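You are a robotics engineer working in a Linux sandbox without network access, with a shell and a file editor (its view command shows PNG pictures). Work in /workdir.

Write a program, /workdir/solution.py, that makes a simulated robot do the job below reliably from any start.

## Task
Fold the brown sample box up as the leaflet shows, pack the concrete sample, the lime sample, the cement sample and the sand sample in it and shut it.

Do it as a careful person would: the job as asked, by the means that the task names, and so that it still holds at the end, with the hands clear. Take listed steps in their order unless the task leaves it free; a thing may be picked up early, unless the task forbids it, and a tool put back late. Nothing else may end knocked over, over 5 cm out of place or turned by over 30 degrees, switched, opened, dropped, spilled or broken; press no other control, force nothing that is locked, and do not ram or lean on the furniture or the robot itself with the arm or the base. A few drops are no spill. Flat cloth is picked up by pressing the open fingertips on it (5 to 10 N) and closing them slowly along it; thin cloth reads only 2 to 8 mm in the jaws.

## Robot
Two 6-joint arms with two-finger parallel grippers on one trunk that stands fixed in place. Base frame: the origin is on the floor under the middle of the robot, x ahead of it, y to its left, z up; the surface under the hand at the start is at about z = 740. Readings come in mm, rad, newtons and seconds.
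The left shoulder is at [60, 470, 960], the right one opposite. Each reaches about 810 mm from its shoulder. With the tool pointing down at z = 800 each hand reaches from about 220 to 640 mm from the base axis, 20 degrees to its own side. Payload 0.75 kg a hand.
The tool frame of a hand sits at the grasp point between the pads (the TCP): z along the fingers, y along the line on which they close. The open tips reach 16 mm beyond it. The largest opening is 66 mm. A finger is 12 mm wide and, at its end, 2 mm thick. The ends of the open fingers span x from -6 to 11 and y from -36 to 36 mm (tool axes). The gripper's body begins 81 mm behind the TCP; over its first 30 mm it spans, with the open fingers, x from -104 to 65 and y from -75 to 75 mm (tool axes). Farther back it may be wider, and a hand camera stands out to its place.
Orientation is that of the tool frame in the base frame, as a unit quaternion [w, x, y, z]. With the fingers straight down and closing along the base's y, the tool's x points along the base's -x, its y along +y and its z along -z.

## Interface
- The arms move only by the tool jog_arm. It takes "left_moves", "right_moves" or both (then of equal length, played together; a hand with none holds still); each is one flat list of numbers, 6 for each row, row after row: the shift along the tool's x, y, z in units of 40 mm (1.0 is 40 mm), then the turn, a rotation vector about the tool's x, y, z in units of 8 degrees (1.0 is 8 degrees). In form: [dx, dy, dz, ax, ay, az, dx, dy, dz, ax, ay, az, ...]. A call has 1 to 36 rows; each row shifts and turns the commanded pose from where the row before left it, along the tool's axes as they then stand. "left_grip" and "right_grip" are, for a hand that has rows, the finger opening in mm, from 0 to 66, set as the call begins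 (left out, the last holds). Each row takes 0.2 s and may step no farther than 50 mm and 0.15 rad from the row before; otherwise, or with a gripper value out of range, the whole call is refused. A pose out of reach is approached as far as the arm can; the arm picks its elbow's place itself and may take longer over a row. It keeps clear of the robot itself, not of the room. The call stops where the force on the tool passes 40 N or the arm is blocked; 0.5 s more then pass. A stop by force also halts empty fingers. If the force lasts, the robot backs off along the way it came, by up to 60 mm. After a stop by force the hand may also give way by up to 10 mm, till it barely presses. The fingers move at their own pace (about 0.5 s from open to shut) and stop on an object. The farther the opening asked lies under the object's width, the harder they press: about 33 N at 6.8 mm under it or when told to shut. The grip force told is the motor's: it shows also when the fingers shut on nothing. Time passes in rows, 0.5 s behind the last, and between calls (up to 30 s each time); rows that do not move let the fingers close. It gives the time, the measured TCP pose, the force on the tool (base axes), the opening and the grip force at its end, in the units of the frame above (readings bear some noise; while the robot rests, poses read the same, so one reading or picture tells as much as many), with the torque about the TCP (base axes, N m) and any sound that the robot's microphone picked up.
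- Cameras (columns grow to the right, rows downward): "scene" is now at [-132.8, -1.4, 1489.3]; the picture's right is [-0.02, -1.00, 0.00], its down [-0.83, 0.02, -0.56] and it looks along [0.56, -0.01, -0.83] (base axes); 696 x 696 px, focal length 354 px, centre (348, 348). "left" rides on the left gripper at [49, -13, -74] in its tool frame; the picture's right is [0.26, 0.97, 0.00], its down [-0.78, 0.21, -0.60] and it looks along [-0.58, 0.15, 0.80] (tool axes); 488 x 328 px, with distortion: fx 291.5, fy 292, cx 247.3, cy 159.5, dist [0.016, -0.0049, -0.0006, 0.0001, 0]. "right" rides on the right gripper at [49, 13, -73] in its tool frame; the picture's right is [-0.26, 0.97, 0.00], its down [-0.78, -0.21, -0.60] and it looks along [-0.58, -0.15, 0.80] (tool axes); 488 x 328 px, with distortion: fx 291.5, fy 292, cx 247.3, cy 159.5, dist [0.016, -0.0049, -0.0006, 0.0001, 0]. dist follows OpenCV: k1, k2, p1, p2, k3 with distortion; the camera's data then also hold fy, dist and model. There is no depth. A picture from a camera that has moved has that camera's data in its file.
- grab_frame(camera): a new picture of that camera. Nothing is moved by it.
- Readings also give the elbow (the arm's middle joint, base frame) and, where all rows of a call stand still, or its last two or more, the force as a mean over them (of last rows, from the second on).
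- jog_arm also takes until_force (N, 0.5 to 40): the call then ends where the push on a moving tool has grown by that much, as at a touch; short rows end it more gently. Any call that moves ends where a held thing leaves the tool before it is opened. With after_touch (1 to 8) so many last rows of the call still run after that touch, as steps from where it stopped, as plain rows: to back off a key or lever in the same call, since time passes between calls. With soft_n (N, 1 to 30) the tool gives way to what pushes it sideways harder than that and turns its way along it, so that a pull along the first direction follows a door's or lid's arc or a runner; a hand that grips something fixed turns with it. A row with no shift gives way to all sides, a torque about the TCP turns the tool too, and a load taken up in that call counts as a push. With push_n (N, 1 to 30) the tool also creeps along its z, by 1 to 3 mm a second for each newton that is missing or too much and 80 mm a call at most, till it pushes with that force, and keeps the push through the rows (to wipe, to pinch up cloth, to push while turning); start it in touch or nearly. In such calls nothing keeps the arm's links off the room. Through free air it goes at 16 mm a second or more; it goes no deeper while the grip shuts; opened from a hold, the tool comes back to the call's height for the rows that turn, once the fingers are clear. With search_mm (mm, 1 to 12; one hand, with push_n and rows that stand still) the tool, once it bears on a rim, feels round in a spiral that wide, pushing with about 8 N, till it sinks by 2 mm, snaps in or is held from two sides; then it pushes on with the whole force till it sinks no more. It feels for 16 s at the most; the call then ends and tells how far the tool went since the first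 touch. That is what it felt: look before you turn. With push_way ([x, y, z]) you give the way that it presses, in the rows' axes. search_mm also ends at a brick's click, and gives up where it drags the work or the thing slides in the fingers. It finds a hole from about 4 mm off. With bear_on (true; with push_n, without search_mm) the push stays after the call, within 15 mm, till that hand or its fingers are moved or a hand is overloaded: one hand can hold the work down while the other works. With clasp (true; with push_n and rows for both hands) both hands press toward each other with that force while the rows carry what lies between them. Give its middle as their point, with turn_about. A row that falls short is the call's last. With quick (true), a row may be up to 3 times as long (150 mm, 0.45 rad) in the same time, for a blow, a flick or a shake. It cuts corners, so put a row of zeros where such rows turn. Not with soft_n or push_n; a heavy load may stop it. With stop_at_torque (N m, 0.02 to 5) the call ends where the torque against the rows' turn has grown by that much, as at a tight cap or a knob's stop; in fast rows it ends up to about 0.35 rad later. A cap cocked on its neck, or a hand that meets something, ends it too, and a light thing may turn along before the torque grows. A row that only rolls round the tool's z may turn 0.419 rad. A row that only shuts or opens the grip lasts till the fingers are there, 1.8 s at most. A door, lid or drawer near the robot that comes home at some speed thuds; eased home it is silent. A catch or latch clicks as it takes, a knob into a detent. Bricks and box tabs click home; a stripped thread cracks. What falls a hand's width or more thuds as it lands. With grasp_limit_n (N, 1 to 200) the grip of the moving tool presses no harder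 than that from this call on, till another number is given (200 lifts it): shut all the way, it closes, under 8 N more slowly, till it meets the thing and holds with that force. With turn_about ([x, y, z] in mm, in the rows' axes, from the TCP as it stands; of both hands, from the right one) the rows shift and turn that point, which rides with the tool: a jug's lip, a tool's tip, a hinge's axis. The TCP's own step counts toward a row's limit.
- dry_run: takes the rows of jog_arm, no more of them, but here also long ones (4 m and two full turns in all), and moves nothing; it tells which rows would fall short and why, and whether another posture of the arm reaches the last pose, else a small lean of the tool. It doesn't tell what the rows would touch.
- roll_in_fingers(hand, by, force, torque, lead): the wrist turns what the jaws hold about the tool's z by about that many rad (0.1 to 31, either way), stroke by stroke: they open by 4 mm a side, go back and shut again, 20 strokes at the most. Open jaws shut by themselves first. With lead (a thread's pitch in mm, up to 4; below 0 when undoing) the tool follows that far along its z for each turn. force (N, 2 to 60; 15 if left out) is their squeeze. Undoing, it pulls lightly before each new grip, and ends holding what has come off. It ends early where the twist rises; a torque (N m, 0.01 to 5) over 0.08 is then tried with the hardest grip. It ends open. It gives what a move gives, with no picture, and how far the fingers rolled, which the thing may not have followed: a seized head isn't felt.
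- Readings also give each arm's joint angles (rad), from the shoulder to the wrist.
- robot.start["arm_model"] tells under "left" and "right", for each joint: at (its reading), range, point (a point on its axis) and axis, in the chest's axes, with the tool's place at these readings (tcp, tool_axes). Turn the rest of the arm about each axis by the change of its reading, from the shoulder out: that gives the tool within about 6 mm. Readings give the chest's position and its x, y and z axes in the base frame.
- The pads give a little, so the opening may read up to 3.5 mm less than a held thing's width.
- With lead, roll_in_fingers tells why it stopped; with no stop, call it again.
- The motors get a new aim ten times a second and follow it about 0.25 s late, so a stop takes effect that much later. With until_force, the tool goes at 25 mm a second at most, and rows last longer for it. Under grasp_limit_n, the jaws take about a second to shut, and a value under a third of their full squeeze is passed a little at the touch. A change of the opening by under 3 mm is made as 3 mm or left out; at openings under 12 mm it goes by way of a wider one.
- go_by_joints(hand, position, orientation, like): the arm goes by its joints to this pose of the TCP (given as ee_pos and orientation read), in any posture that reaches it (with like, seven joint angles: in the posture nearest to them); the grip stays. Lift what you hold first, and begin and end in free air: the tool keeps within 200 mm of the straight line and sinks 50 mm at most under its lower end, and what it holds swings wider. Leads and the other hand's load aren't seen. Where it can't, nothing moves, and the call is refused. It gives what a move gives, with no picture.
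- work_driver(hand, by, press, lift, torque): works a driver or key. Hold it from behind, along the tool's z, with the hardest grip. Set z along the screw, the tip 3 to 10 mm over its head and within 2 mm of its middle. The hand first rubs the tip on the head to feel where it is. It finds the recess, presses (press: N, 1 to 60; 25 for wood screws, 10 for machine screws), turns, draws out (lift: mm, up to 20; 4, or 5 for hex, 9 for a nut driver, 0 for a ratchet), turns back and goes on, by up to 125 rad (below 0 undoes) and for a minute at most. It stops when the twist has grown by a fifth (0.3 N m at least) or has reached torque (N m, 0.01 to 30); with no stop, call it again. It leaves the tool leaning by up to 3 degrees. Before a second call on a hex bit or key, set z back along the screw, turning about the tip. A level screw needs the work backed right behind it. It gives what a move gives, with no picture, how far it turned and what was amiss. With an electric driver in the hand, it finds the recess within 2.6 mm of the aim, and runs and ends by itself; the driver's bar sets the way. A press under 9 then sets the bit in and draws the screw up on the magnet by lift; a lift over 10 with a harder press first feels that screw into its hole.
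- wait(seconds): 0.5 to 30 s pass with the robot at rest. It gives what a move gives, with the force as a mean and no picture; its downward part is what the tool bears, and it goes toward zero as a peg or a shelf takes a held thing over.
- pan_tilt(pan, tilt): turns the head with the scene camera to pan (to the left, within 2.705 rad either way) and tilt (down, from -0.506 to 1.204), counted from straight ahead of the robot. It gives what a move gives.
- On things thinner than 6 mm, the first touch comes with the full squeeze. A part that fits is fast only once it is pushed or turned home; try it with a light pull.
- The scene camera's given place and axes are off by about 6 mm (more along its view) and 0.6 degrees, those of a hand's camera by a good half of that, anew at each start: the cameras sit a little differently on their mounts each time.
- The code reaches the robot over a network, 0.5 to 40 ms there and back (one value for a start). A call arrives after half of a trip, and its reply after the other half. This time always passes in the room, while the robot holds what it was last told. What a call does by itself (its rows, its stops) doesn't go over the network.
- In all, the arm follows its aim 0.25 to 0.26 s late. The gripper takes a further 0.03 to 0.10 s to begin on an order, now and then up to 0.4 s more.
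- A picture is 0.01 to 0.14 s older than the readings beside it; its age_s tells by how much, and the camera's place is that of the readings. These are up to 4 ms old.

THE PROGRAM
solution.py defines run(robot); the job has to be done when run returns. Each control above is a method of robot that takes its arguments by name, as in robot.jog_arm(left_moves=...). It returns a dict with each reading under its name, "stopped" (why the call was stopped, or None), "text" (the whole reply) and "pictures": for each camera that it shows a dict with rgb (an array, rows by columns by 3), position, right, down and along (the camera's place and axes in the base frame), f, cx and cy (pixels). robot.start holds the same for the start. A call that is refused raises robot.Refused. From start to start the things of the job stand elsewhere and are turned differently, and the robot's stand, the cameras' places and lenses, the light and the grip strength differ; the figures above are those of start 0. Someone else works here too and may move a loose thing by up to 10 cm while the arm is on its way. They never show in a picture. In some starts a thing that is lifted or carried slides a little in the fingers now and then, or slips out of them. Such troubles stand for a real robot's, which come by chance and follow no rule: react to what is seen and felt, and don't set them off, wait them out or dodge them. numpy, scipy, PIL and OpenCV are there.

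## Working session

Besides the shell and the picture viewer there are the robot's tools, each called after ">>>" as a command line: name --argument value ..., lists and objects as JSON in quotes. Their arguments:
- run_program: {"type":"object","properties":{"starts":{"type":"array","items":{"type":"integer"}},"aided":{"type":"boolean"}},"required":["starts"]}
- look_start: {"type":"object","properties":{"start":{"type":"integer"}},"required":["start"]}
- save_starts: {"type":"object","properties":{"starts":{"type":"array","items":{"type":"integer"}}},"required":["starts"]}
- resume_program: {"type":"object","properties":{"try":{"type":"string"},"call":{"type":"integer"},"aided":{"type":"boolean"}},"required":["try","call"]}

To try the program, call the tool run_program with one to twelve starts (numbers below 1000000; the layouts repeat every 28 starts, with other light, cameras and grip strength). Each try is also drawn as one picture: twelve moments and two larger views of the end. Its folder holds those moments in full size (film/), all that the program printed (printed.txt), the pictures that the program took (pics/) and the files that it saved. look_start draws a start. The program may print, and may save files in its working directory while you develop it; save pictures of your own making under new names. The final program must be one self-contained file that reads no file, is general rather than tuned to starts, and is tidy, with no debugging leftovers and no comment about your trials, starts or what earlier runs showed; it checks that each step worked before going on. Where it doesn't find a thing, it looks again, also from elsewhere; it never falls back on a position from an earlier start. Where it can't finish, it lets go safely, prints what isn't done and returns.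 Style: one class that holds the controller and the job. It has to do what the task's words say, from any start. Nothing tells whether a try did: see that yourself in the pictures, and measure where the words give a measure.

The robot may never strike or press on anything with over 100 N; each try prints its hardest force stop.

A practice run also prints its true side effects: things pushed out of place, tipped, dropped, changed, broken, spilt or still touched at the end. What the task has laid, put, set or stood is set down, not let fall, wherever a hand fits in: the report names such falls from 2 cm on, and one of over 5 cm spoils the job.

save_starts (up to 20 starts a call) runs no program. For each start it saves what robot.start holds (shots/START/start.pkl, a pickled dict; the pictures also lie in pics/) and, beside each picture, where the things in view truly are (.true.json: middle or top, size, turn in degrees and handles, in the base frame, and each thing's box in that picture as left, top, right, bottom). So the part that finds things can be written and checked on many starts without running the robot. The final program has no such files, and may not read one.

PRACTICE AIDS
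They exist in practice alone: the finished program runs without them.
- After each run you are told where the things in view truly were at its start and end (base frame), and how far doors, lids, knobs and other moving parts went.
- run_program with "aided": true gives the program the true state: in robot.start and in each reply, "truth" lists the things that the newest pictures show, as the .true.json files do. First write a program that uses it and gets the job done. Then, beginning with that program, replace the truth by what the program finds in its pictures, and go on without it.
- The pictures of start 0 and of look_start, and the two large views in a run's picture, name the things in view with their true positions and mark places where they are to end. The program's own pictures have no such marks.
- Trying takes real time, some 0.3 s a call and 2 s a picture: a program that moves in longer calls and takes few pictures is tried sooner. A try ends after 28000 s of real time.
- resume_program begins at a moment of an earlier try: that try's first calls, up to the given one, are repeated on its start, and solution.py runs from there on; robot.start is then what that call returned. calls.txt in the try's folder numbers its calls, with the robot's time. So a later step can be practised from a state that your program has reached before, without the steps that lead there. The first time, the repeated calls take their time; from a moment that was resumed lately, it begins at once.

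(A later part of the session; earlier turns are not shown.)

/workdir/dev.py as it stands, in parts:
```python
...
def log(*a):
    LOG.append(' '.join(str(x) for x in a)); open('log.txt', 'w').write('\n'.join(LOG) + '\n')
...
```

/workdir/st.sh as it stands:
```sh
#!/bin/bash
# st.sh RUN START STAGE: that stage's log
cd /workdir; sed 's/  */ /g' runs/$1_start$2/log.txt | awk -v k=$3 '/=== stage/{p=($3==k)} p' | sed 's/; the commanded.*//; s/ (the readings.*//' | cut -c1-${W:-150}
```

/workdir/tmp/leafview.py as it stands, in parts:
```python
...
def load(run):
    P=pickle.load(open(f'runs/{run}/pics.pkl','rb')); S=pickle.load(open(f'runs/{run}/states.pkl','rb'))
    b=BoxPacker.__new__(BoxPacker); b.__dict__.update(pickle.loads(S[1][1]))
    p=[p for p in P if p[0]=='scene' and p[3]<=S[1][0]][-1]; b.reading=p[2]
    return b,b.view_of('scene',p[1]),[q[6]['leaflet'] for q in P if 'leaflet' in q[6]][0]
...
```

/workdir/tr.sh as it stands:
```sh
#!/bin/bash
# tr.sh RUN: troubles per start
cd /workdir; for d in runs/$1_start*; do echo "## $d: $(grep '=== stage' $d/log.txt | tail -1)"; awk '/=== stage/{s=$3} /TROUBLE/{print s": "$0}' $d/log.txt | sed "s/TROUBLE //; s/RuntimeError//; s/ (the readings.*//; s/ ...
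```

View /workdir/tmp/m.png

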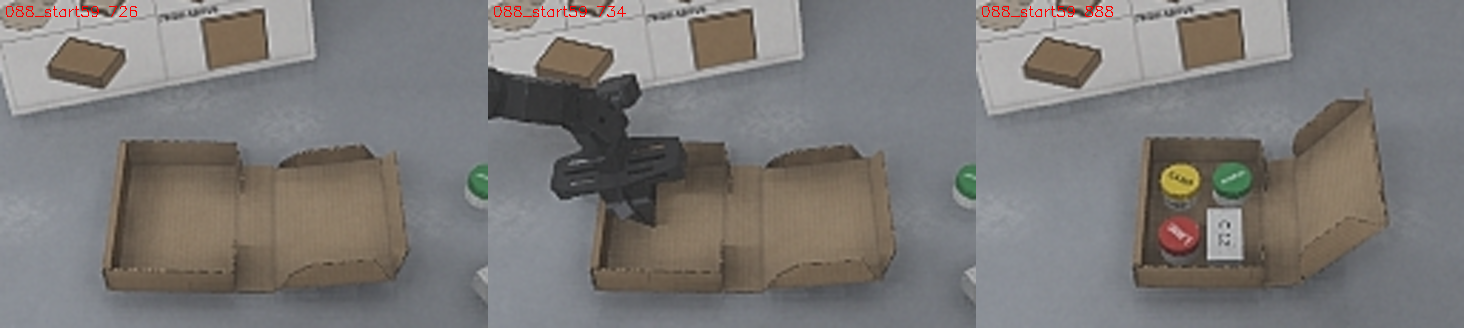

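```bash
cd /workdir && cat > tmp/be.py <<'E'
import glob,re,sys
out=[]
for d in sorted(sum((glob.glob(f'runs/{r}_start*') for r in sys.argv[1:]),[])):
    try: L=open(d+'/log.txt').read()
    except Exception: continue
    if '=== stage 10' not in L or '=== stage 4' not in L: continue
    a,b=L.split('=== stage 9'); b=b.split('=== stage 10')[0]
    g=lambda t,k:(re.findall(re.escape(k)+r'=(-?\d+)',t) or ['?'])[-1]
    ls=b.split('\n'); i=[k for k,l in enumerate(ls) if ' lead ' in l][0]
    pre='\n'.join(ls[:i]); mid='\n'.join(ls[:i+4])
    out.append((min(int(g(a,'BE-')),int(g(a,'BE+'))),f"{d[5:].replace('start','')} BE {g(a,'BE-')},{g(a,'BE+')} bw/lid {g(pre,'bw')}/{g(pre,'lid')} {g(mid,'bw')}/{g(mid,'lid')}"))
print(' | '.join(o for _,o in sorted(out)))
E
python3 tmp/be.py 07? 08[0-8]
```

```text
088_59 BE 80,90 bw/lid 20/84 5/39 | 076_15 BE 86,90 bw/lid 61/36 81/36 | 080_38 BE 86,91 bw/lid 62/30 83/29 | 076_16 BE 87,90 bw/lid 61/35 81/35 | 070_14 BE 88,89 bw/lid 61/35 84/33 | 076_20 BE 88,89 bw/lid 60/32 84/30 | 084_45 BE 88,91 bw/lid 56/38 77/37 | 084_51 BE 88,91 bw/lid 58/34 79/33 | 087_53 BE 89,88 bw/lid 59/39 80/39 | 088_65 BE 88,92 bw/lid -1/9 -1/8 | 070_13 BE 89,90 bw/lid ?/8 -1/8 | 084_34 BE 89,90 bw/lid 64/33 86/31 | 087_54 BE 91,89 bw/lid 65/32 88/29 | 087_58 BE 89,90 bw/lid 66/31 89/28 | 087_74 BE 89,91 bw/lid 61/37 82/36 | 088_67 BE 90,89 bw/lid 64/32 88/28 | 088_70 BE 89,91 bw/lid 58/37 82/36 | 070_11 BE 90,90 bw/lid 59/38 82/36 | 070_12 BE 90,91 bw/lid 60/35 83/34 | 076_25 BE 90,91 bw/lid 59/40 80/39 | 080_28 BE 92,90 bw/lid 59/38 79/38 | 080_29 BE 91,90 bw/lid 63/37 84/34 | 080_31 BE 92,90 bw/lid 61/39 81/37 | 080_33 BE 91,90 bw/lid 61/40 81/40 | 080_42 BE 92,90 bw/lid 62/34 84/33 | 084_44 BE 91,90 bw/lid 61/37 84/35 | 084_48 BE 91,90 bw/lid 62/35 83/33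 | 084_50 BE 92,90 bw/lid 59/37 81/37 | 087_55 BE 93,90 bw/lid 66/30 88/27 | 087_57 BE 92,90 bw/lid 61/32 83/30 | 087_69 BE 91,90 bw/lid 62/28 84/26 | 087_73 BE 90,90 bw/lid -1/10 -1/10 | 088_56 BE 90,91 bw/lid 62/30 84/28 | 088_68 BE 90,91 bw/lid 46/44 67/44 | 088_85 BE 90,92 bw/lid 63/40 83/38 | 070_3 BE 92,91 bw/lid 59/39 80/38 | 076_22 BE 93,91 bw/lid 60/38 82/36 | 076_24 BE 91,92 bw/lid 54/43 76/43 | 076_27 BE 92,91 bw/lid 63/39 82/37 | 076_6 BE 91,91 bw/lid 60/36 82/34 | 076_9 BE 91,91 bw/lid -1/8 -1/8 | 080_39 BE 92,91 bw/lid 57/38 80/36 | 084_40 BE 92,91 bw/lid 59/38 80/38 | 084_46 BE 91,92 bw/lid 61/37 82/35 | 084_47 BE 91,92 bw/lid 59/34 83/31 | 084_49 BE 91,91 bw/lid 60/36 82/34 | 087_37 BE 91,92 bw/lid 56/38 79/36 | 087_60 BE 91,92 bw/lid ?/? -2/7 | 088_57 BE 91,92 bw/lid 61/35 84/33 | 088_62 BE 91,93 bw/lid -2/7 -2/7 | 088_63 BE 91,91 bw/lid ?/? ?/8 | 088_66 BE 91,92 bw/lid 59/40 81/39 | 076_19 BE 92,92 bw/lid 56/37 77/36 | 080_35 BE 92,93 bw/lid 61/37 83/35 | 084_43 BE 92,92 bw/lid 64/31 87/28 | 087_52 BE 93,92 bw/lid -1/? -1/8 | 087_64 BE 92,93 bw/lid 51/46 72/45 | 070_8 BE 94,93 bw/lid 57/41 80/39
```

```bash
cd /workdir && cat > tmp/be2.py <<'E'
import glob,re,sys,pickle
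out=[];o2=[]
for d in sorted(sum((glob.glob(f'runs/{r}_start*') for r in sys.argv[1:]),[])):
    try: S=pickle.load(open(d+'/states.pkl','rb'))
    except Exception: continue
    if 4 in S and 5 in S:
        st=pickle.loads(S[5][1]); T=st['T']; f=st['folds']
        for s,n in ((-1,'left'),(1,'right')):
            for e in ('back','front'): out.append((e,int(f[e+' ear',s]),round(T[f'{n} {e} ear']['now']),round(T[f'{n} side']['now'])))
    if 9 in S and 10 in S:
        st=pickle.loads(S[10][1]); T=st['T']; f=st['folds']; o2.append((round(f['back wall']),round(f['lid']),round(T['back wall']['now']),round(T['lid']['now'])))
for e in ('back','front'):
    D={}
    for k,a,b,c in out:
        if k==e: D.setdefault(a,[]).append(b)
    print(e,{a:sorted(D[a]) for a in sorted(D)})
print(sorted(o2))
E
python3 tmp/be2.py 07[6-9] 08[0-8] | sed 's/, /,/g'
```

```text
back {60: [-7],84: [80,89],88: [86,88,89,89,89,90,90,90,90,91,91,91,91,91,91,92],92: [87,88,88,89,90,90,90,90,90,90,90,90,90,90,91,91,91,91,91,91,91,91,91,91,91,91,91,91,91,91,91,92,92,92,92,92,92,92,92,92,92,93,93,93],96: [89,89,90,90,90,90,90,90,90,90,90,90,90,91,91,91,91,91,91,91,91,91,91,91,91,91,91,92,92,92,92,92,92,92,92,92,92,92,92,92,92,93,93,93],100: [90,91,91,92],104: [94],112: [91,93],120: [90,91]}
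front {80: [81,81,82,82,82,82,83,83,84],84: [81,82,82,82,82,82,82,82,82,82,82,82,82,82,82,82,83,83,83,83,83,83,83,83,83,83,84,84,84,84,84,84,84,84,84,84,84,84,84,84,84,84,84,84,84,84,84,84,84,84,84,84,84,84,84,84,85,85,85,85,85,85,85,85,85,85,85,85,85,85,85,86,86,86],88: [82,83,83,83,84,84,84,84,84,85,85,85,85,85,85,86,86,86,86,86,86,86,87,87,87],92: [83,85,85,92],96: [84,85],108: [85],120: [84]}
[(21,35,41,12),(21,36,14,43),(25,26,36,15),(25,29,34,18),(25,29,36,16),(26,25,39,10),(28,24,31,20),(28,24,32,20),(30,20,34,16),(30,22,36,14),(30,22,37,14),(31,22,35,16),(31,22,36,16),(32,20,38,11),(32,21,35,15),(32,22,36,16),(33,19,37,13),(33,19,37,14),(33,20,36,15),(33,21,37,17),(33,22,38,15),(34,15,38,11),(34,18,36,16),(34,19,36,16),(34,19,36,17),(34,21,36,17),(34,21,38,16),(35,16,37,16),(35,18,37,15),(35,18,40,12),(35,19,38,14),(35,19,40,13),(35,19,40,13),(36,15,38,12),(36,17,34,19),(36,18,37,16),(36,18,38,16),(36,19,38,15),(36,19,38,16),(37,15,36,17),(37,15,37,15),(37,18,37,16),(38,16,40,13),(39,12,38,13),(39,13,38,14),(39,13,40,12),(39,14,37,15),(39,14,41,12),(40,11,38,14),(42,11,41,11),(44,10,38,17),(46,6,38,15)]
```

```bash
cd /workdir && W=150 ./st.sh 088 59 11 | tail -32
```

```text
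[1747] lead r(-1,69,44)e(-1,-3,7)F(5,7,4) box(398,53,176.0,t0) lid=107 bw=30 W+=106 
track ['scene'] 0.61 [ 398.2 7.5 -182.5] lid=61 flap=60 
[1748] lead r(-2,70,38)e(-2,-2,3)F(6,7,3) lid=118 bw=28 
track ['scene'] 0.68 [ 398. 10.9 -182.7] lid=69 flap=59 
[1749] tuck_flap l(1,-96,74)e(1,0,10)w0 
[1755] tuck_flap l(2,-47,50)e(2,8,3)w0F(4,-6,2) r(-2,71,37)e(-2,-1,2)F(2,7,2) box(397,58,178.0,t0) fl=130 lid=120 bw=25 
[1756] lead l(5,-50,46)e(5,5,-1)w0F(-1,-1,2) box(394,58,178.0,t0) fl=126 lid=122 
[1756] tuck_flap r(1,68,38)e(1,-4,6)F(5,10,7) l(6,-57,42)e(6,0,-5)w0F(-5,1,-4) fl=117 lid=124 bw=23 
[1757] tuck_flap r(-2,67,40)e(-2,-5,9)F(5,9,14) l(5,-59,41)e(5,-2,-6)w0F(-3,-1,-3) box(395,62,178.0,t0) fl=118 lid=128 bw=19 
[1758] tuck_flap r(-2,63,43)e(-2,-9,14)F(8,13,24) l(5,-59,42)e(5,-2,-5)w0F(-4,0,-3) fl=126 bw=24 
[1759] tuck_flap l(1,-75,51)e(1,-5,-8)w0 r(-3,63,44)e(-3,-9,16)F(3,0,22) box(396,62,178.0,t0) fl=102 
[1761] tuck_flap l(3,-97,90)e(3,-2,-5)w0 fl=72 
[1763] tuck_flap r(1,103,107)e(1,3,-3) lid=79 W+=100 bw=24 
track ['scene'] 0.69 [ 397.5 33.3 -181.5] 
track ['scene'] 0.70 [ 397.5 34.3 -181.1] 
track ['scene'] 0.70 [ 397.6 34.2 -181.1] back wall=86 lid=92 
track ['scene'] 0.71 [ 397.6 32. -181.1] back wall=89 lid=87 
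track ['scene'] 0.70 [ 397.7 35.4 -181.2] back wall=84 lid=92 
track ['scene'] 0.71 [ 397.7 32. -181.3] 
[1776] lead l(-2,-45,65)e(-2,1,5)w50 
[1777] lead l(0,-47,55)e(0,-1,1)w50 
[1778] lead l(-1,-47,50)e(-1,-1,1)w50 
[1778] lead l(-1,-46,47)e(-1,0,1)w50 
[1779] lead l(0,-45,46)e(0,1,1)w50 
wait20 
[1801] lift_off l(6,-51,57)e(4,-5,-13)w50 
wait10 
track ['scene'] 0.70 [ 397.4 33.6 -181.2] W-=100 
track ['scene'] 0.70 [ 397.4 33.5 -181.3] 
track ['scene', 'right'] 0.70 [ 397.4 33.6 -181.2] back wall=87 lid=92 
track ['scene', 'right'] 0.71 [ 397.6 31.7 -181. ] back wall=90 lid=87 
track ['scene', 'right'] 0.57 [ 396.7 39.7 -181.8] back wall=77 lid=47 
```

View /workdir/runs/088_start59/film.png

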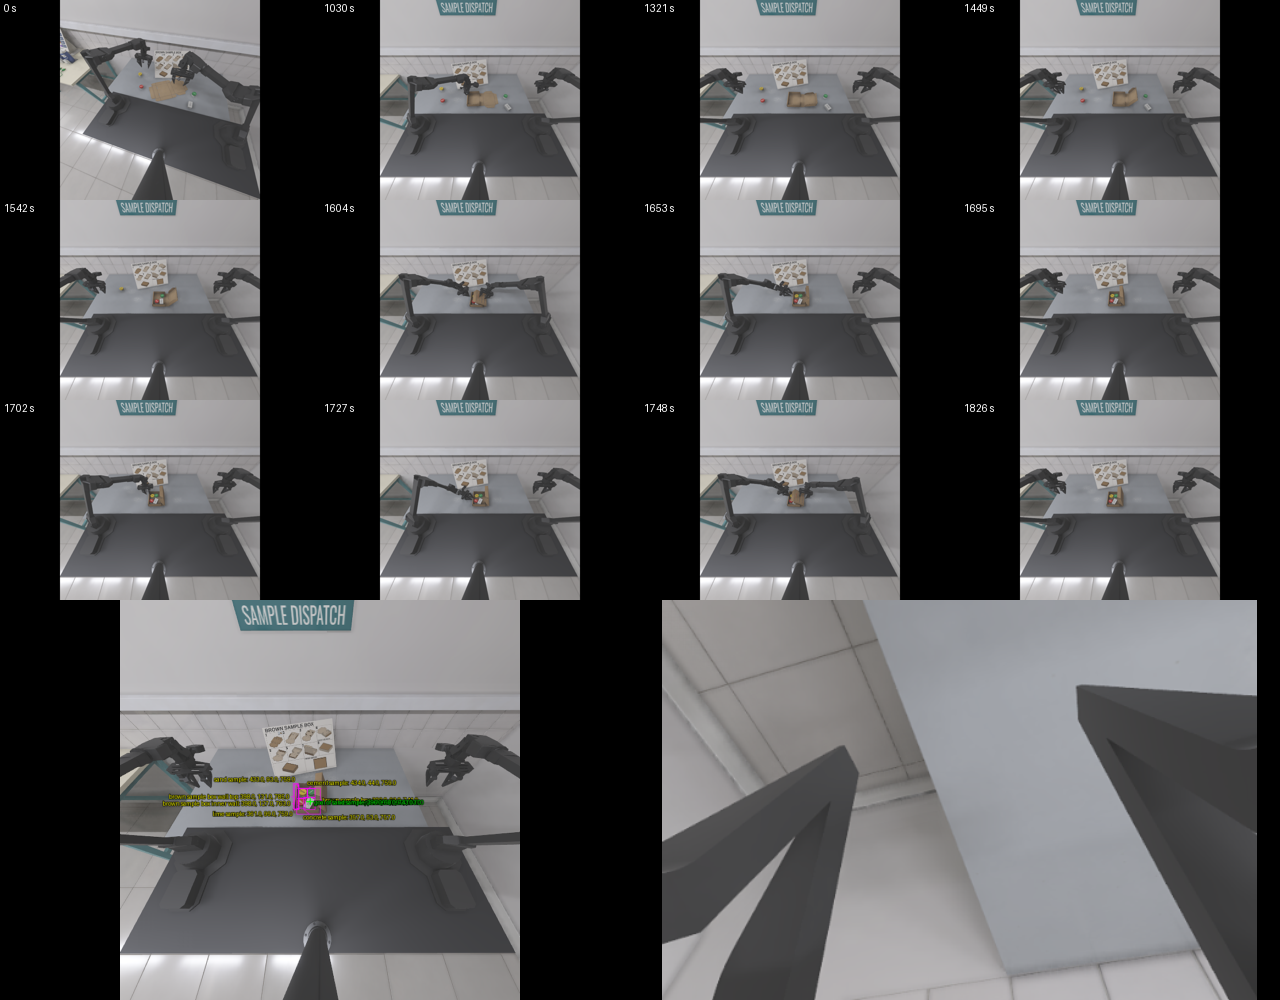

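```bash
cd /workdir && W=130 ./st.sh 088 62 7 | grep -v "swing_edge\|let_go\|^track \['scene'\]" | sed 's/ l(.*w0F[^ ]*//' | head -64; echo; W=130 ./st.sh 088 63 5 | grep -A60 pinch_front | grep -v "let_go\|pinch_front" | head -50
```

```text
=== stage 7 after call 496
[939] bear_down 
[954] raise_panel r(-134,185,48)e(-2,2,8) box(402,66,-180.0,t0) W-=28 
track ['right', 'scene'] 0.98 [402.2 67.1 180.6] 
track ['right', 'scene'] 0.99 [402.2 67.2 180.6] ('wing', -1)=13 
[976] raise_panel r(-133,183,48)e(-2,0,8) W-=34 
track ['right', 'scene'] 0.98 [401.7 67.6 180.7] 
track ['right', 'scene'] 0.99 [401.7 67.5 180.6] ('wing', -1)=17 
[999] lead r(-91,180,25)e(4,-3,2)F(-7,-2,-7) W-=87 
[1000] lead r(-84,176,33)e(5,-7,8)F(7,5,2) W-=62 
[1001] lead r(-72,174,23)e(11,-9,-1)F(5,2,1) W-=44 
[1002] lead r(-76,185,19)e(1,2,-3)F(6,3,2) 
[1002] lead r(-74,190,15)e(-2,7,-4)F(9,6,1) box(404,66,180.0,t0) 
[1004] lead r(-70,193,7)e(-2,10,-8)F(-2,-2,1) 
[1004] lead r(-77,196,5)e(-13,13,-3)F(0,0,2) 
[1005] lead r(-67,189,4)e(-3,6,-4)F(-6,-3,-2) 
[1006] raise_panel r(-67,191,0)e(-4,8,-5)F(-2,-2,5) 
wait2 
[1013] raise_panel r(-117,187,74)e(3,4,-16) W-=33 
[1015] lift_off l(38,155,9)e(4,-8,-19)w0 box(400,70,-180.0,t0) 
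track ['scene', 'right'] 0.78 [398.5 69.1 180.6] 
track ['scene', 'right'] 0.88 [398.5 69. 180.5] ('wing', -1)=18 
TROUBLE check_fold < fold_wing RuntimeError('the card has sprung back too far')
track ['scene', 'right'] 0.96 [397.6 70.8 181. ] 
track ['scene', 'right'] 0.96 [397.6 70.8 181. ] ('wing', -1)=17 
[1050] bear_down 
[1064] lead r(-88,182,26)e(7,-1,2)F(-5,0,-5) box(402,69,179.0,t0) W-=91 
[1064] lead r(-73,164,32)e(16,-19,7)F(8,5,2) W-=47 
[1065] lead r(-79,182,23)e(3,-1,-2)F(9,6,2) 
[1066] lead r(-76,182,21)e(1,-1,-2)F(4,3,1) 
[1067] lead r(-74,190,14)e(-2,7,-5)F(9,5,2) 
[1068] lead r(-70,192,8)e(-2,9,-7)F(-1,0,2) 
[1069] lead r(-78,196,5)e(-14,13,-3)F(-2,0,2) 
[1070] lead r(-70,191,6)e(-6,8,-2)F(-6,-3,-2) 
[1071] raise_panel r(-70,194,1)e(-7,11,-4)F(2,1,3) 
wait2 
[1077] raise_panel r(-117,186,74)e(4,3,-16) W-=36 
[1080] lift_off l(39,158,6)e(2,-6,-22)w0 box(397,72,-180.0,t0) 
track ['scene', 'right'] 0.82 [394.9 72.2 180.6] 
track ['scene', 'right'] 0.89 [395. 71.8 180.5] ('wing', -1)=17 
TROUBLE check_fold < fold_wing RuntimeError('the card has sprung back too far')
track ['scene', 'right'] 0.98 [393.9 73.2 180.9] 
track ['scene', 'right'] 0.98 [394. 73.2 180.9] ('wing', -1)=17 
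[1114] bear_down 
[1128] lead r(-88,179,24)e(7,-4,0)F(-6,-1,-7) box(397,72,180.0,t0) W-=93 
[1128] lead r(-86,179,30)e(3,-4,5)F(0,4,1) W-=97 
[1129] lead r(-80,179,28)e(3,-4,3)F(4,6,4) W-=107 
[1130] lead r(-75,180,21)e(2,-3,-2)F(4,5,6) W-=122 
[1131] lead r(-71,182,16)e(1,-1,-4)F(6,3,5) W-=137 
[1132] lead r(-68,186,9)e(0,3,-6)F(-6,-6,5) W-=155 
[1133] lead r(-75,194,6)e(-11,11,-2)F(-7,-6,3) W-=152 
[1134] lead r(-76,196,7)e(-11,13,-1)F(-11,-7,1) 
[1134] raise_panel r(-73,196,2)e(-9,13,-3)F(3,1,7) W-=172 
wait2 
[1141] raise_panel r(-117,189,73)e(3,6,-17) W-=98 
[1144] lift_off l(37,160,8)e(4,-7,-20)w0 box(395,75,180.0,t0) 
track ['scene', 'right'] 0.85 [393.9 74.4 180.2] 
track ['scene', 'right'] 0.85 [394.3 74.4 180.1] ('wing', -1)=100 

[814] lift_off r(0,60,23)e(1,0,-5)w0 
track ['scene'] 0.82 [412.5 56.7 179.3] 
track ['scene'] 0.86 [412.4 56.6 179.3] 
come_down iw=46 wt=71 fw=41 
settle fw=43 
settle box(412,57,178.0,t0) iw=41 wt=64 fw=44 
[828] click_front l(-2,-64,51)e(-2,1,4)w41 box(413,57,178.0,t0) iw=45 wt=72 fw=40 
[829] click_front l(-2,-66,47)e(-2,-1,1)w40F(-2,2,8) iw=49 wt=75 fw=36 FE+=88 FE-=86 S+=88 S-=89 
[830] click_front l(-1,-67,45)e(-1,-2,-1)w40F(1,0,12) box(412,58,178.0,t0) iw=50 wt=77 fw=34 S+=90 S-=91 
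[831] click_front l(-2,-68,44)e(-2,-3,-2)w40F(1,0,19) bw=-0 
[832] click_front l(-2,-68,45)e(-2,-3,-1)w40F(-5,6,26) 
[834] click_front l(-1,-68,85)e(-1,-3,-5)w41 box(411,60,178.0,t0) iw=37 wt=56 fw=41 FE+=85 FE-=85 S+=84 S-=86 
track ['scene'] 0.92 [413.9 59.4 178.6] 
[839] click_front l(39,-65,46)e(-1,0,-1)w41 
[840] click_front l(38,-67,44)e(-2,-2,-2)w40F(-2,1,4) FE+=82 wt=54 fw=39 S+=85 
[840] click_front l(39,-69,42)e(-1,-4,-4)w40F(-2,1,9) box(410,61,178.0,t1) fw=34 S+=87 
[842] click_front l(38,-69,41)e(-2,-4,-5)w40F(-3,1,14) box(410,61,178.0,t2) fw=33 
[842] click_front l(37,-74,40)e(-3,-9,-6)w40F(0,-4,18) box(409,62,178.0,t7) FE+=80 fw=15 S+=90 
[845] click_front l(38,-64,89)e(-2,1,-1)w41 box(406,63,179.0,t0) fw=28 S+=84 
track ['scene'] 0.87 [409.2 63.1 179. ] 
TROUBLE confirm_box < come_down < click_front < fold_front RuntimeError('the box has moved')
track ['scene'] 0.85 [408.7 63.2 179.1] 
track ['left', 'scene'] 0.96 [409.5 63.1 178.9] front wall=46 wall top=49 inner wall=-1 
track ['left', 'scene'] 1.00 [409.6 63.4 178.8] front wall=28 wall top=40 inner wall=54 
track ['left', 'scene'] 1.00 [409.8 63.7 178.8] front wall=28 wall top=47 inner wall=44 
track ['scene'] 1.00 [408.8 63.5 179.1] 
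track ['scene'] 1.00 [408.8 63.5 179.1] 
track ['scene'] 1.00 [409. 63.4 179.1] 
[869] bear_down r(1,56,2)e(1,1,-1)w0F(-1,-4,23) 
track ['scene'] 1.01 [408.9 63.3 179.1] 
come_down wt=82 iw=50 fw=7 
settle fw=12 
settle wt=79 iw=48 fw=20 FE+=84 
[877] swing_edge l(-1,-118,10)e(-1,-1,-1) box(407,63,178.0,t0) iw=37 wt=56 fw=35 FE-=86 FE+=86 S+=76 S-=77 
[879] swing_edge l(3,-103,10)e(3,5,0)F(5,-5,2) r(1,57,2)e(1,2,-1)w0F(1,3,25) FE+=85 FE-=85 
[882] swing_edge l(3,-81,30)e(3,7,0)F(3,-6,-3) box(407,63,178.0,t1) iw=36 wt=52 bw=1 fw=73 FE+=90 FE-=88 
[883] lead l(4,-77,29)e(4,3,-4)F(-7,0,-6) box(407,63,178.0,t0) iw=35 wt=50 fw=81 FE+=98 FE-=95 
[884] lead l(4,-77,29)e(4,3,-3)F(-6,4,-5) box(407,63,178.0,t1) 
[887] raise_panel l(3,-116,80)e(3,-4,-10) r(1,57,2)e(1,2,-1)w0F(2,0,23) box(407,63,178.0,t0) fw=39 FE+=85 FE-=85 
track ['left', 'scene'] 0.98 [411.8 62. 178.2] front wall=41 wall top=53 inner wall=7 
track ['left', 'scene'] 1.00 [410.7 62.4 178.6] front wall=39 wall top=44 inner wall=39 
track ['left', 'scene'] 1.00 [410.4 62.3 178.6] front wall=39 wall top=38 inner wall=53 
settle wt=50 
[900] roll_front l(0,-79,30)e(0,6,4)F(-1,-5,-7) box(407,62,178.0,t1) fw=77 FE-=88 FE+=91 
[902] lead l(1,-76,30)e(1,2,1)F(-2,-6,-6) wt=48 fw=82 FE-=94 FE+=97 
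[902] lead l(4,-72,30)e(4,2,1)F(2,-7,-1) box(407,62,178.0,t0) wt=46 iw=34 fw=91 FE-=105 FE+=108 S+=78 S-=79 
[903] lead l(2,-71,30)e(2,2,1)F(3,-10,4) fw=93 FE-=107 FE+=110 
[904] straddle l(3,-60,43)e(3,-1,-4)w52F(5,-6,4) fw=84 FE-=88 FE+=90 
[905] straddle l(1,-59,38)e(1,-2,-4)w49F(1,-5,-6) wt=47 FE-=90 S+=79 
[906] straddle l(1,-56,37)e(1,0,0)w47F(2,-3,-5) iw=39 fw=87 FE-=94 FE+=95 S-=80 
```

```bash
cd /workdir && for r in 084 087 088; do ./tr.sh $r; done | grep -v "^##" | sed "s/in row [0-9]* ([a-z]* hand)//; s/at [0-9]* N//" | sort | uniq -c | sort -rn | cut -c1-150; W=130 ./st.sh 088 63 5 | grep "straddle\|roll_front\|pinch_front\|lead\|TROUBLE\|lift_end\|swing" | sed 's/ r(.*w0F[^ ]*//; s/ FE[-+]=[0-9]*//g; s/ S[-+]=[0-9]*//g' | sed -n '8,100p' | cut -c1-110
```

```text
      3 1: carry<set_aside<clear_space<bring_box<fold_side ('stopped : the held thing left the tool
      3 10: reach_for<carry<set_aside<clear_space<bring_box<pack ('the concrete sample is no longer where it was')
      3 10: plan_carry<reach_for<carry<set_aside<pack ('the concrete sample is out of reach')
      2 7: check_fold<fold_wing ('the card has sprung back too far')
      2 5: confirm_box<come_down<click_front<fold_front ('the box has moved')
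      2 1: reach_for<carry<set_aside<clear_space<bring_box<fold_side ('the cement sample is no longer where it was')
      2 11: shut ('the lid has not stayed shut')
      2 10: carry<pack ('stopped : the held thing left the tool
      1 9: raise_back_wall ('the back wall has not come up')
      1 9: raise_back_wall ('stopped : the force on the tool passed its limit 
      1 6: swing_edge<raise_panel<fold_wing ('stopped : the force on the tool passed its limit 
      1 6: raise_panel<fold_wing ('stopped : the force on the tool passed its limit 
      1 5: straddle<roll_front<fold_front ('stopped : the held thing left the tool
      1 5: roll_front<fold_front ('the inner wall has not rolled in')
      1 3: fold_ear<fold_ears<<lambda> ('stopped : the force on the tool passed its limit 
      1 10: carry<pack ('stopped : the force on the tool passed its limit 
      1 0: command_for<travel<park<calibrate ('the right hand cannot reach [367. -12. 991.]')
[674] lift_end l(-2,-176,48)e(-2,-1,-2) iw=1 wt=30 fw=8 
[687] swing_edge l(0,-158,21)e(0,0,0) 
[688] swing_edge l(1,-147,23)e(1,2,1)F(5,-4,2) 
[692] swing_edge l(2,-119,55)e(2,0,-3)F(0,-1,-6) box(406,58,179.0,t2) bw=2 iw=5 wt=47 fw=25 
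[694] straddle l(-4,-100,46)e(-4,-3,1)w54F(-1,-1,3) box(406,58,179.0,t0) bw=1 fw=18 
[696] straddle l(-1,-108,27)e(-1,-3,1)w38F(0,0,3) fw=15 
[697] straddle l(-2,-108,17)e(-2,0,1)w30F(5,-6,2) fw=16 
[698] straddle l(-1,-111,11)e(-1,-2,0)w24F(2,-4,2) 
[699] straddle l(-1,-112,7)e(-1,-2,2)w17F(6,-8,7) wt=60 iw=8 fw=11 
[700] straddle l(-1,-111,7)e(-1,0,2)w13F(7,-9,9) wt=75 fw=8 
[701] straddle l(-1,-111,5)e(-1,0,-1)w11F(8,-10,9) iw=6 wt=98 fw=2 
[705] straddle l(-1,-119,8)e(-1,-1,-4)w35 iw=2 wt=54 fw=7 
[707] straddle l(3,-126,40)e(3,1,0)w55 
[710] straddle l(-3,-128,84)e(-3,-1,-1)w55 
[724] swing_edge l(-4,-124,4)e(-4,-1,2) wt=56 
[726] swing_edge l(-2,-115,4)e(-2,0,2)F(7,-14,5) fw=10 wt=66 
[730] swing_edge l(-2,-101,29)e(-2,-1,-2)F(0,-9,-1) box(406,58,179.0,t0) wt=55 fw=49 
[747] swing_edge l(-2,-121,9)e(-2,-1,3) 
[748] swing_edge l(0,-111,8)e(0,-1,2)F(7,-8,3) 
[752] swing_edge l(-2,-86,31)e(-2,2,1)F(2,-7,-1) box(407,59,179.0,t0) fw=71 
[753] lead l(0,-77,32)e(0,3,-1)F(-10,1,-3) fw=84 
[754] lead l(0,-78,32)e(0,2,0)F(-10,3,-3) fw=82 
[771] roll_front l(-2,-79,30)e(-2,6,4)F(-2,-5,-8) box(407,59,179.0,t1) fw=76 
[772] lead l(2,-75,30)e(2,3,1)F(-1,-5,-5) box(407,59,179.0,t0) wt=53 fw=87 
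[772] lead l(3,-72,32)e(3,2,2)F(3,-8,1) box(407,58,179.0,t0) wt=51 fw=92 
[773] lead l(1,-72,30)e(1,1,1)F(6,-7,4) 
[774] straddle l(1,-59,45)e(1,-1,-2)w52F(5,-5,4) wt=56 fw=87 
[775] straddle l(1,-56,41)e(1,1,-1)w49F(0,-2,-4) wt=60 iw=4 fw=91 
[776] straddle l(0,-55,40)e(0,1,4)w46F(4,-6,1) iw=11 
[777] straddle l(-1,-55,35)e(-1,1,4)w44F(9,-12,11) iw=26 
[780] straddle l(-4,-55,20)e(-4,0,-6)w41F(-4,-2,2) box(409,57,179.0,t0) wt=85 fw=86 iw=36 
[782] straddle l(1,-56,22)e(1,0,2)w37F(2,-5,2) wt=86 iw=38 
[784] straddle l(-1,-57,17)e(-1,1,2)w32F(5,-7,7) wt=95 iw=40 fw=90 
[785] straddle l(-1,-60,14)e(-1,1,2)w24F(5,-8,8) iw=53 wt=98 
[786] roll_front l(-1,-61,13)e(-1,2,5)w23 iw=56 
[787] roll_front l(0,-61,13)e(0,4,5)w22 iw=60 wt=97 
[788] roll_front l(-1,-61,13)e(-1,5,4)w21 fw=89 
[789] roll_front l(-1,-62,12)e(-1,6,3)w21 iw=61 
[790] pinch_front l(0,-63,14)e(0,6,3)w20 wt=96 
[792] pinch_front l(-1,-63,16)e(-1,6,5)w20 iw=63 
[794] pinch_front l(0,-64,16)e(0,5,5)w18 wt=95 
[796] pinch_front l(-1,-64,18)e(-1,5,7)w18 
[797] pinch_front l(-1,-63,18)e(-1,5,7)w18 iw=64 
[799] pinch_front l(-1,-64,18)e(-1,5,7)w18 
[800] pinch_front l(-1,-64,17)e(-1,5,6)w18 
[802] pinch_front l(-1,-63,18)e(-1,5,7)w19 
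[803] pinch_front l(-1,-63,17)e(-1,5,6)w18 wt=94 iw=65 
[805] pinch_front l(-1,-63,18)e(-1,5,7)w18 box(410,57,179.0,t0) 
[807] pinch_front l(-2,-64,19)e(-2,5,8)w18 
[808] pinch_front l(-1,-63,18)e(-1,5,7)w18 
[809] pinch_front l(-1,-64,18)e(-1,5,7)w18 
[811] pinch_front l(-1,-64,18)e(-1,5,7)w34 wt=90 iw=56 fw=88 
[812] pinch_front l(2,-68,78)e(2,1,-2)w34 iw=38 wt=56 fw=51 
TROUBLE confirm_box < come_down < click_front < fold_front RuntimeError('the box has moved')
[877] swing_edge l(-1,-118,10)e(-1,-1,-1) box(407,63,178.0,t0) iw=37 wt=56 fw=35 
[879] swing_edge l(3,-103,10)e(3,5,0)F(5,-5,2) 
[882] swing_edge l(3,-81,30)e(3,7,0)F(3,-6,-3) box(407,63,178.0,t1) iw=36 wt=52 bw=1 fw=73 
[883] lead l(4,-77,29)e(4,3,-4)F(-7,0,-6) box(407,63,178.0,t0) iw=35 wt=50 fw=81 
[884] lead l(4,-77,29)e(4,3,-3)F(-6,4,-5) box(407,63,178.0,t1) 
[900] roll_front l(0,-79,30)e(0,6,4)F(-1,-5,-7) box(407,62,178.0,t1) fw=77 
[902] lead l(1,-76,30)e(1,2,1)F(-2,-6,-6) wt=48 fw=82 
[902] lead l(4,-72,30)e(4,2,1)F(2,-7,-1) box(407,62,178.0,t0) wt=46 iw=34 fw=91 
[903] lead l(2,-71,30)e(2,2,1)F(3,-10,4) fw=93 
[904] straddle l(3,-60,43)e(3,-1,-4)w52F(5,-6,4) fw=84 
[905] straddle l(1,-59,38)e(1,-2,-4)w49F(1,-5,-6) wt=47 
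[906] straddle l(1,-56,37)e(1,0,0)w47F(2,-3,-5) iw=39 fw=87 
[907] straddle l(1,-54,34)e(1,1,3)w44F(3,-6,0) iw=44 fw=91 
[909] straddle l(-5,-54,32)e(-5,2,7)w41F(4,-7,0) box(409,60,177.0,t0) wt=55 iw=46 fw=89 
[911] straddle l(-7,-54,29)e(-7,2,10)w37F(8,-8,6) box(411,60,177.0,t0) wt=62 fw=91 
[914] straddle l(-5,-54,19)e(-5,4,4)w32F(4,-9,5) box(412,58,177.0,t0) wt=84 iw=51 fw=88 
[917] straddle l(-5,-57,15)e(-5,3,3)w25F(2,-5,5) box(413,58,177.0,t0) iw=58 wt=93 
[919] roll_front l(-4,-59,13)e(-4,3,6)w20 iw=65 wt=94 
[920] roll_front l(-4,-60,13)e(-4,5,5)w20 
[921] roll_front l(-4,-60,14)e(-4,7,5)w20 iw=67 wt=93 
[922] roll_front l(-3,-61,13)e(-3,8,4)w20 box(412,59,177.0,t0) 
[923] pinch_front l(0,-62,14)e(0,7,3)w16 box(411,59,177.0,t0) iw=82 wt=83 
[925] pinch_front l(0,-63,16)e(0,6,5)w17 box(410,59,178.0,t0) 
[927] pinch_front l(0,-64,15)e(0,5,4)w15 iw=88 wt=79 
[929] pinch_front l(0,-64,16)e(0,5,5)w15 iw=89 
[931] pinch_front l(0,-65,16)e(0,4,5)w11 iw=107 fw=90 wt=70 
[933] pinch_front l(0,-65,16)e(0,4,5)w10 iw=108 
[934] pinch_front l(2,-67,8)e(2,2,-3)w15 
[936] pinch_front l(3,-66,12)e(3,2,1)w8 box(409,60,178.0,t1) wt=72 
[938] pinch_front l(2,-67,8)e(2,2,-3)w15 box(409,60,178.0,t0) wt=70 
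[940] pinch_front l(4,-67,10)e(4,1,-1)w8 box(409,60,178.0,t1) wt=72 
[941] pinch_front l(3,-67,9)e(3,1,-2)w8 box(409,60,178.0,t0) 
[942] pinch_front l(3,-67,9)e(3,2,-2)w9 
[944] pinch_front l(3,-67,9)e(3,2,-2)w9 
[945] pinch_front l(2,-69,9)e(2,0,-2)w24 wt=70 
[947] pinch_front l(2,-70,77)e(2,-2,-3)w24 
TROUBLE confirm_box < come_down < click_front < fold_front RuntimeError('the box has moved')
[1012] roll_front l(3,-76,29)e(3,9,3)F(0,-4,-6) wt=50 iw=59 fw=84 
[1013] lead l(3,-75,31)e(3,4,2)F(-1,-4,-5) fw=86 
```

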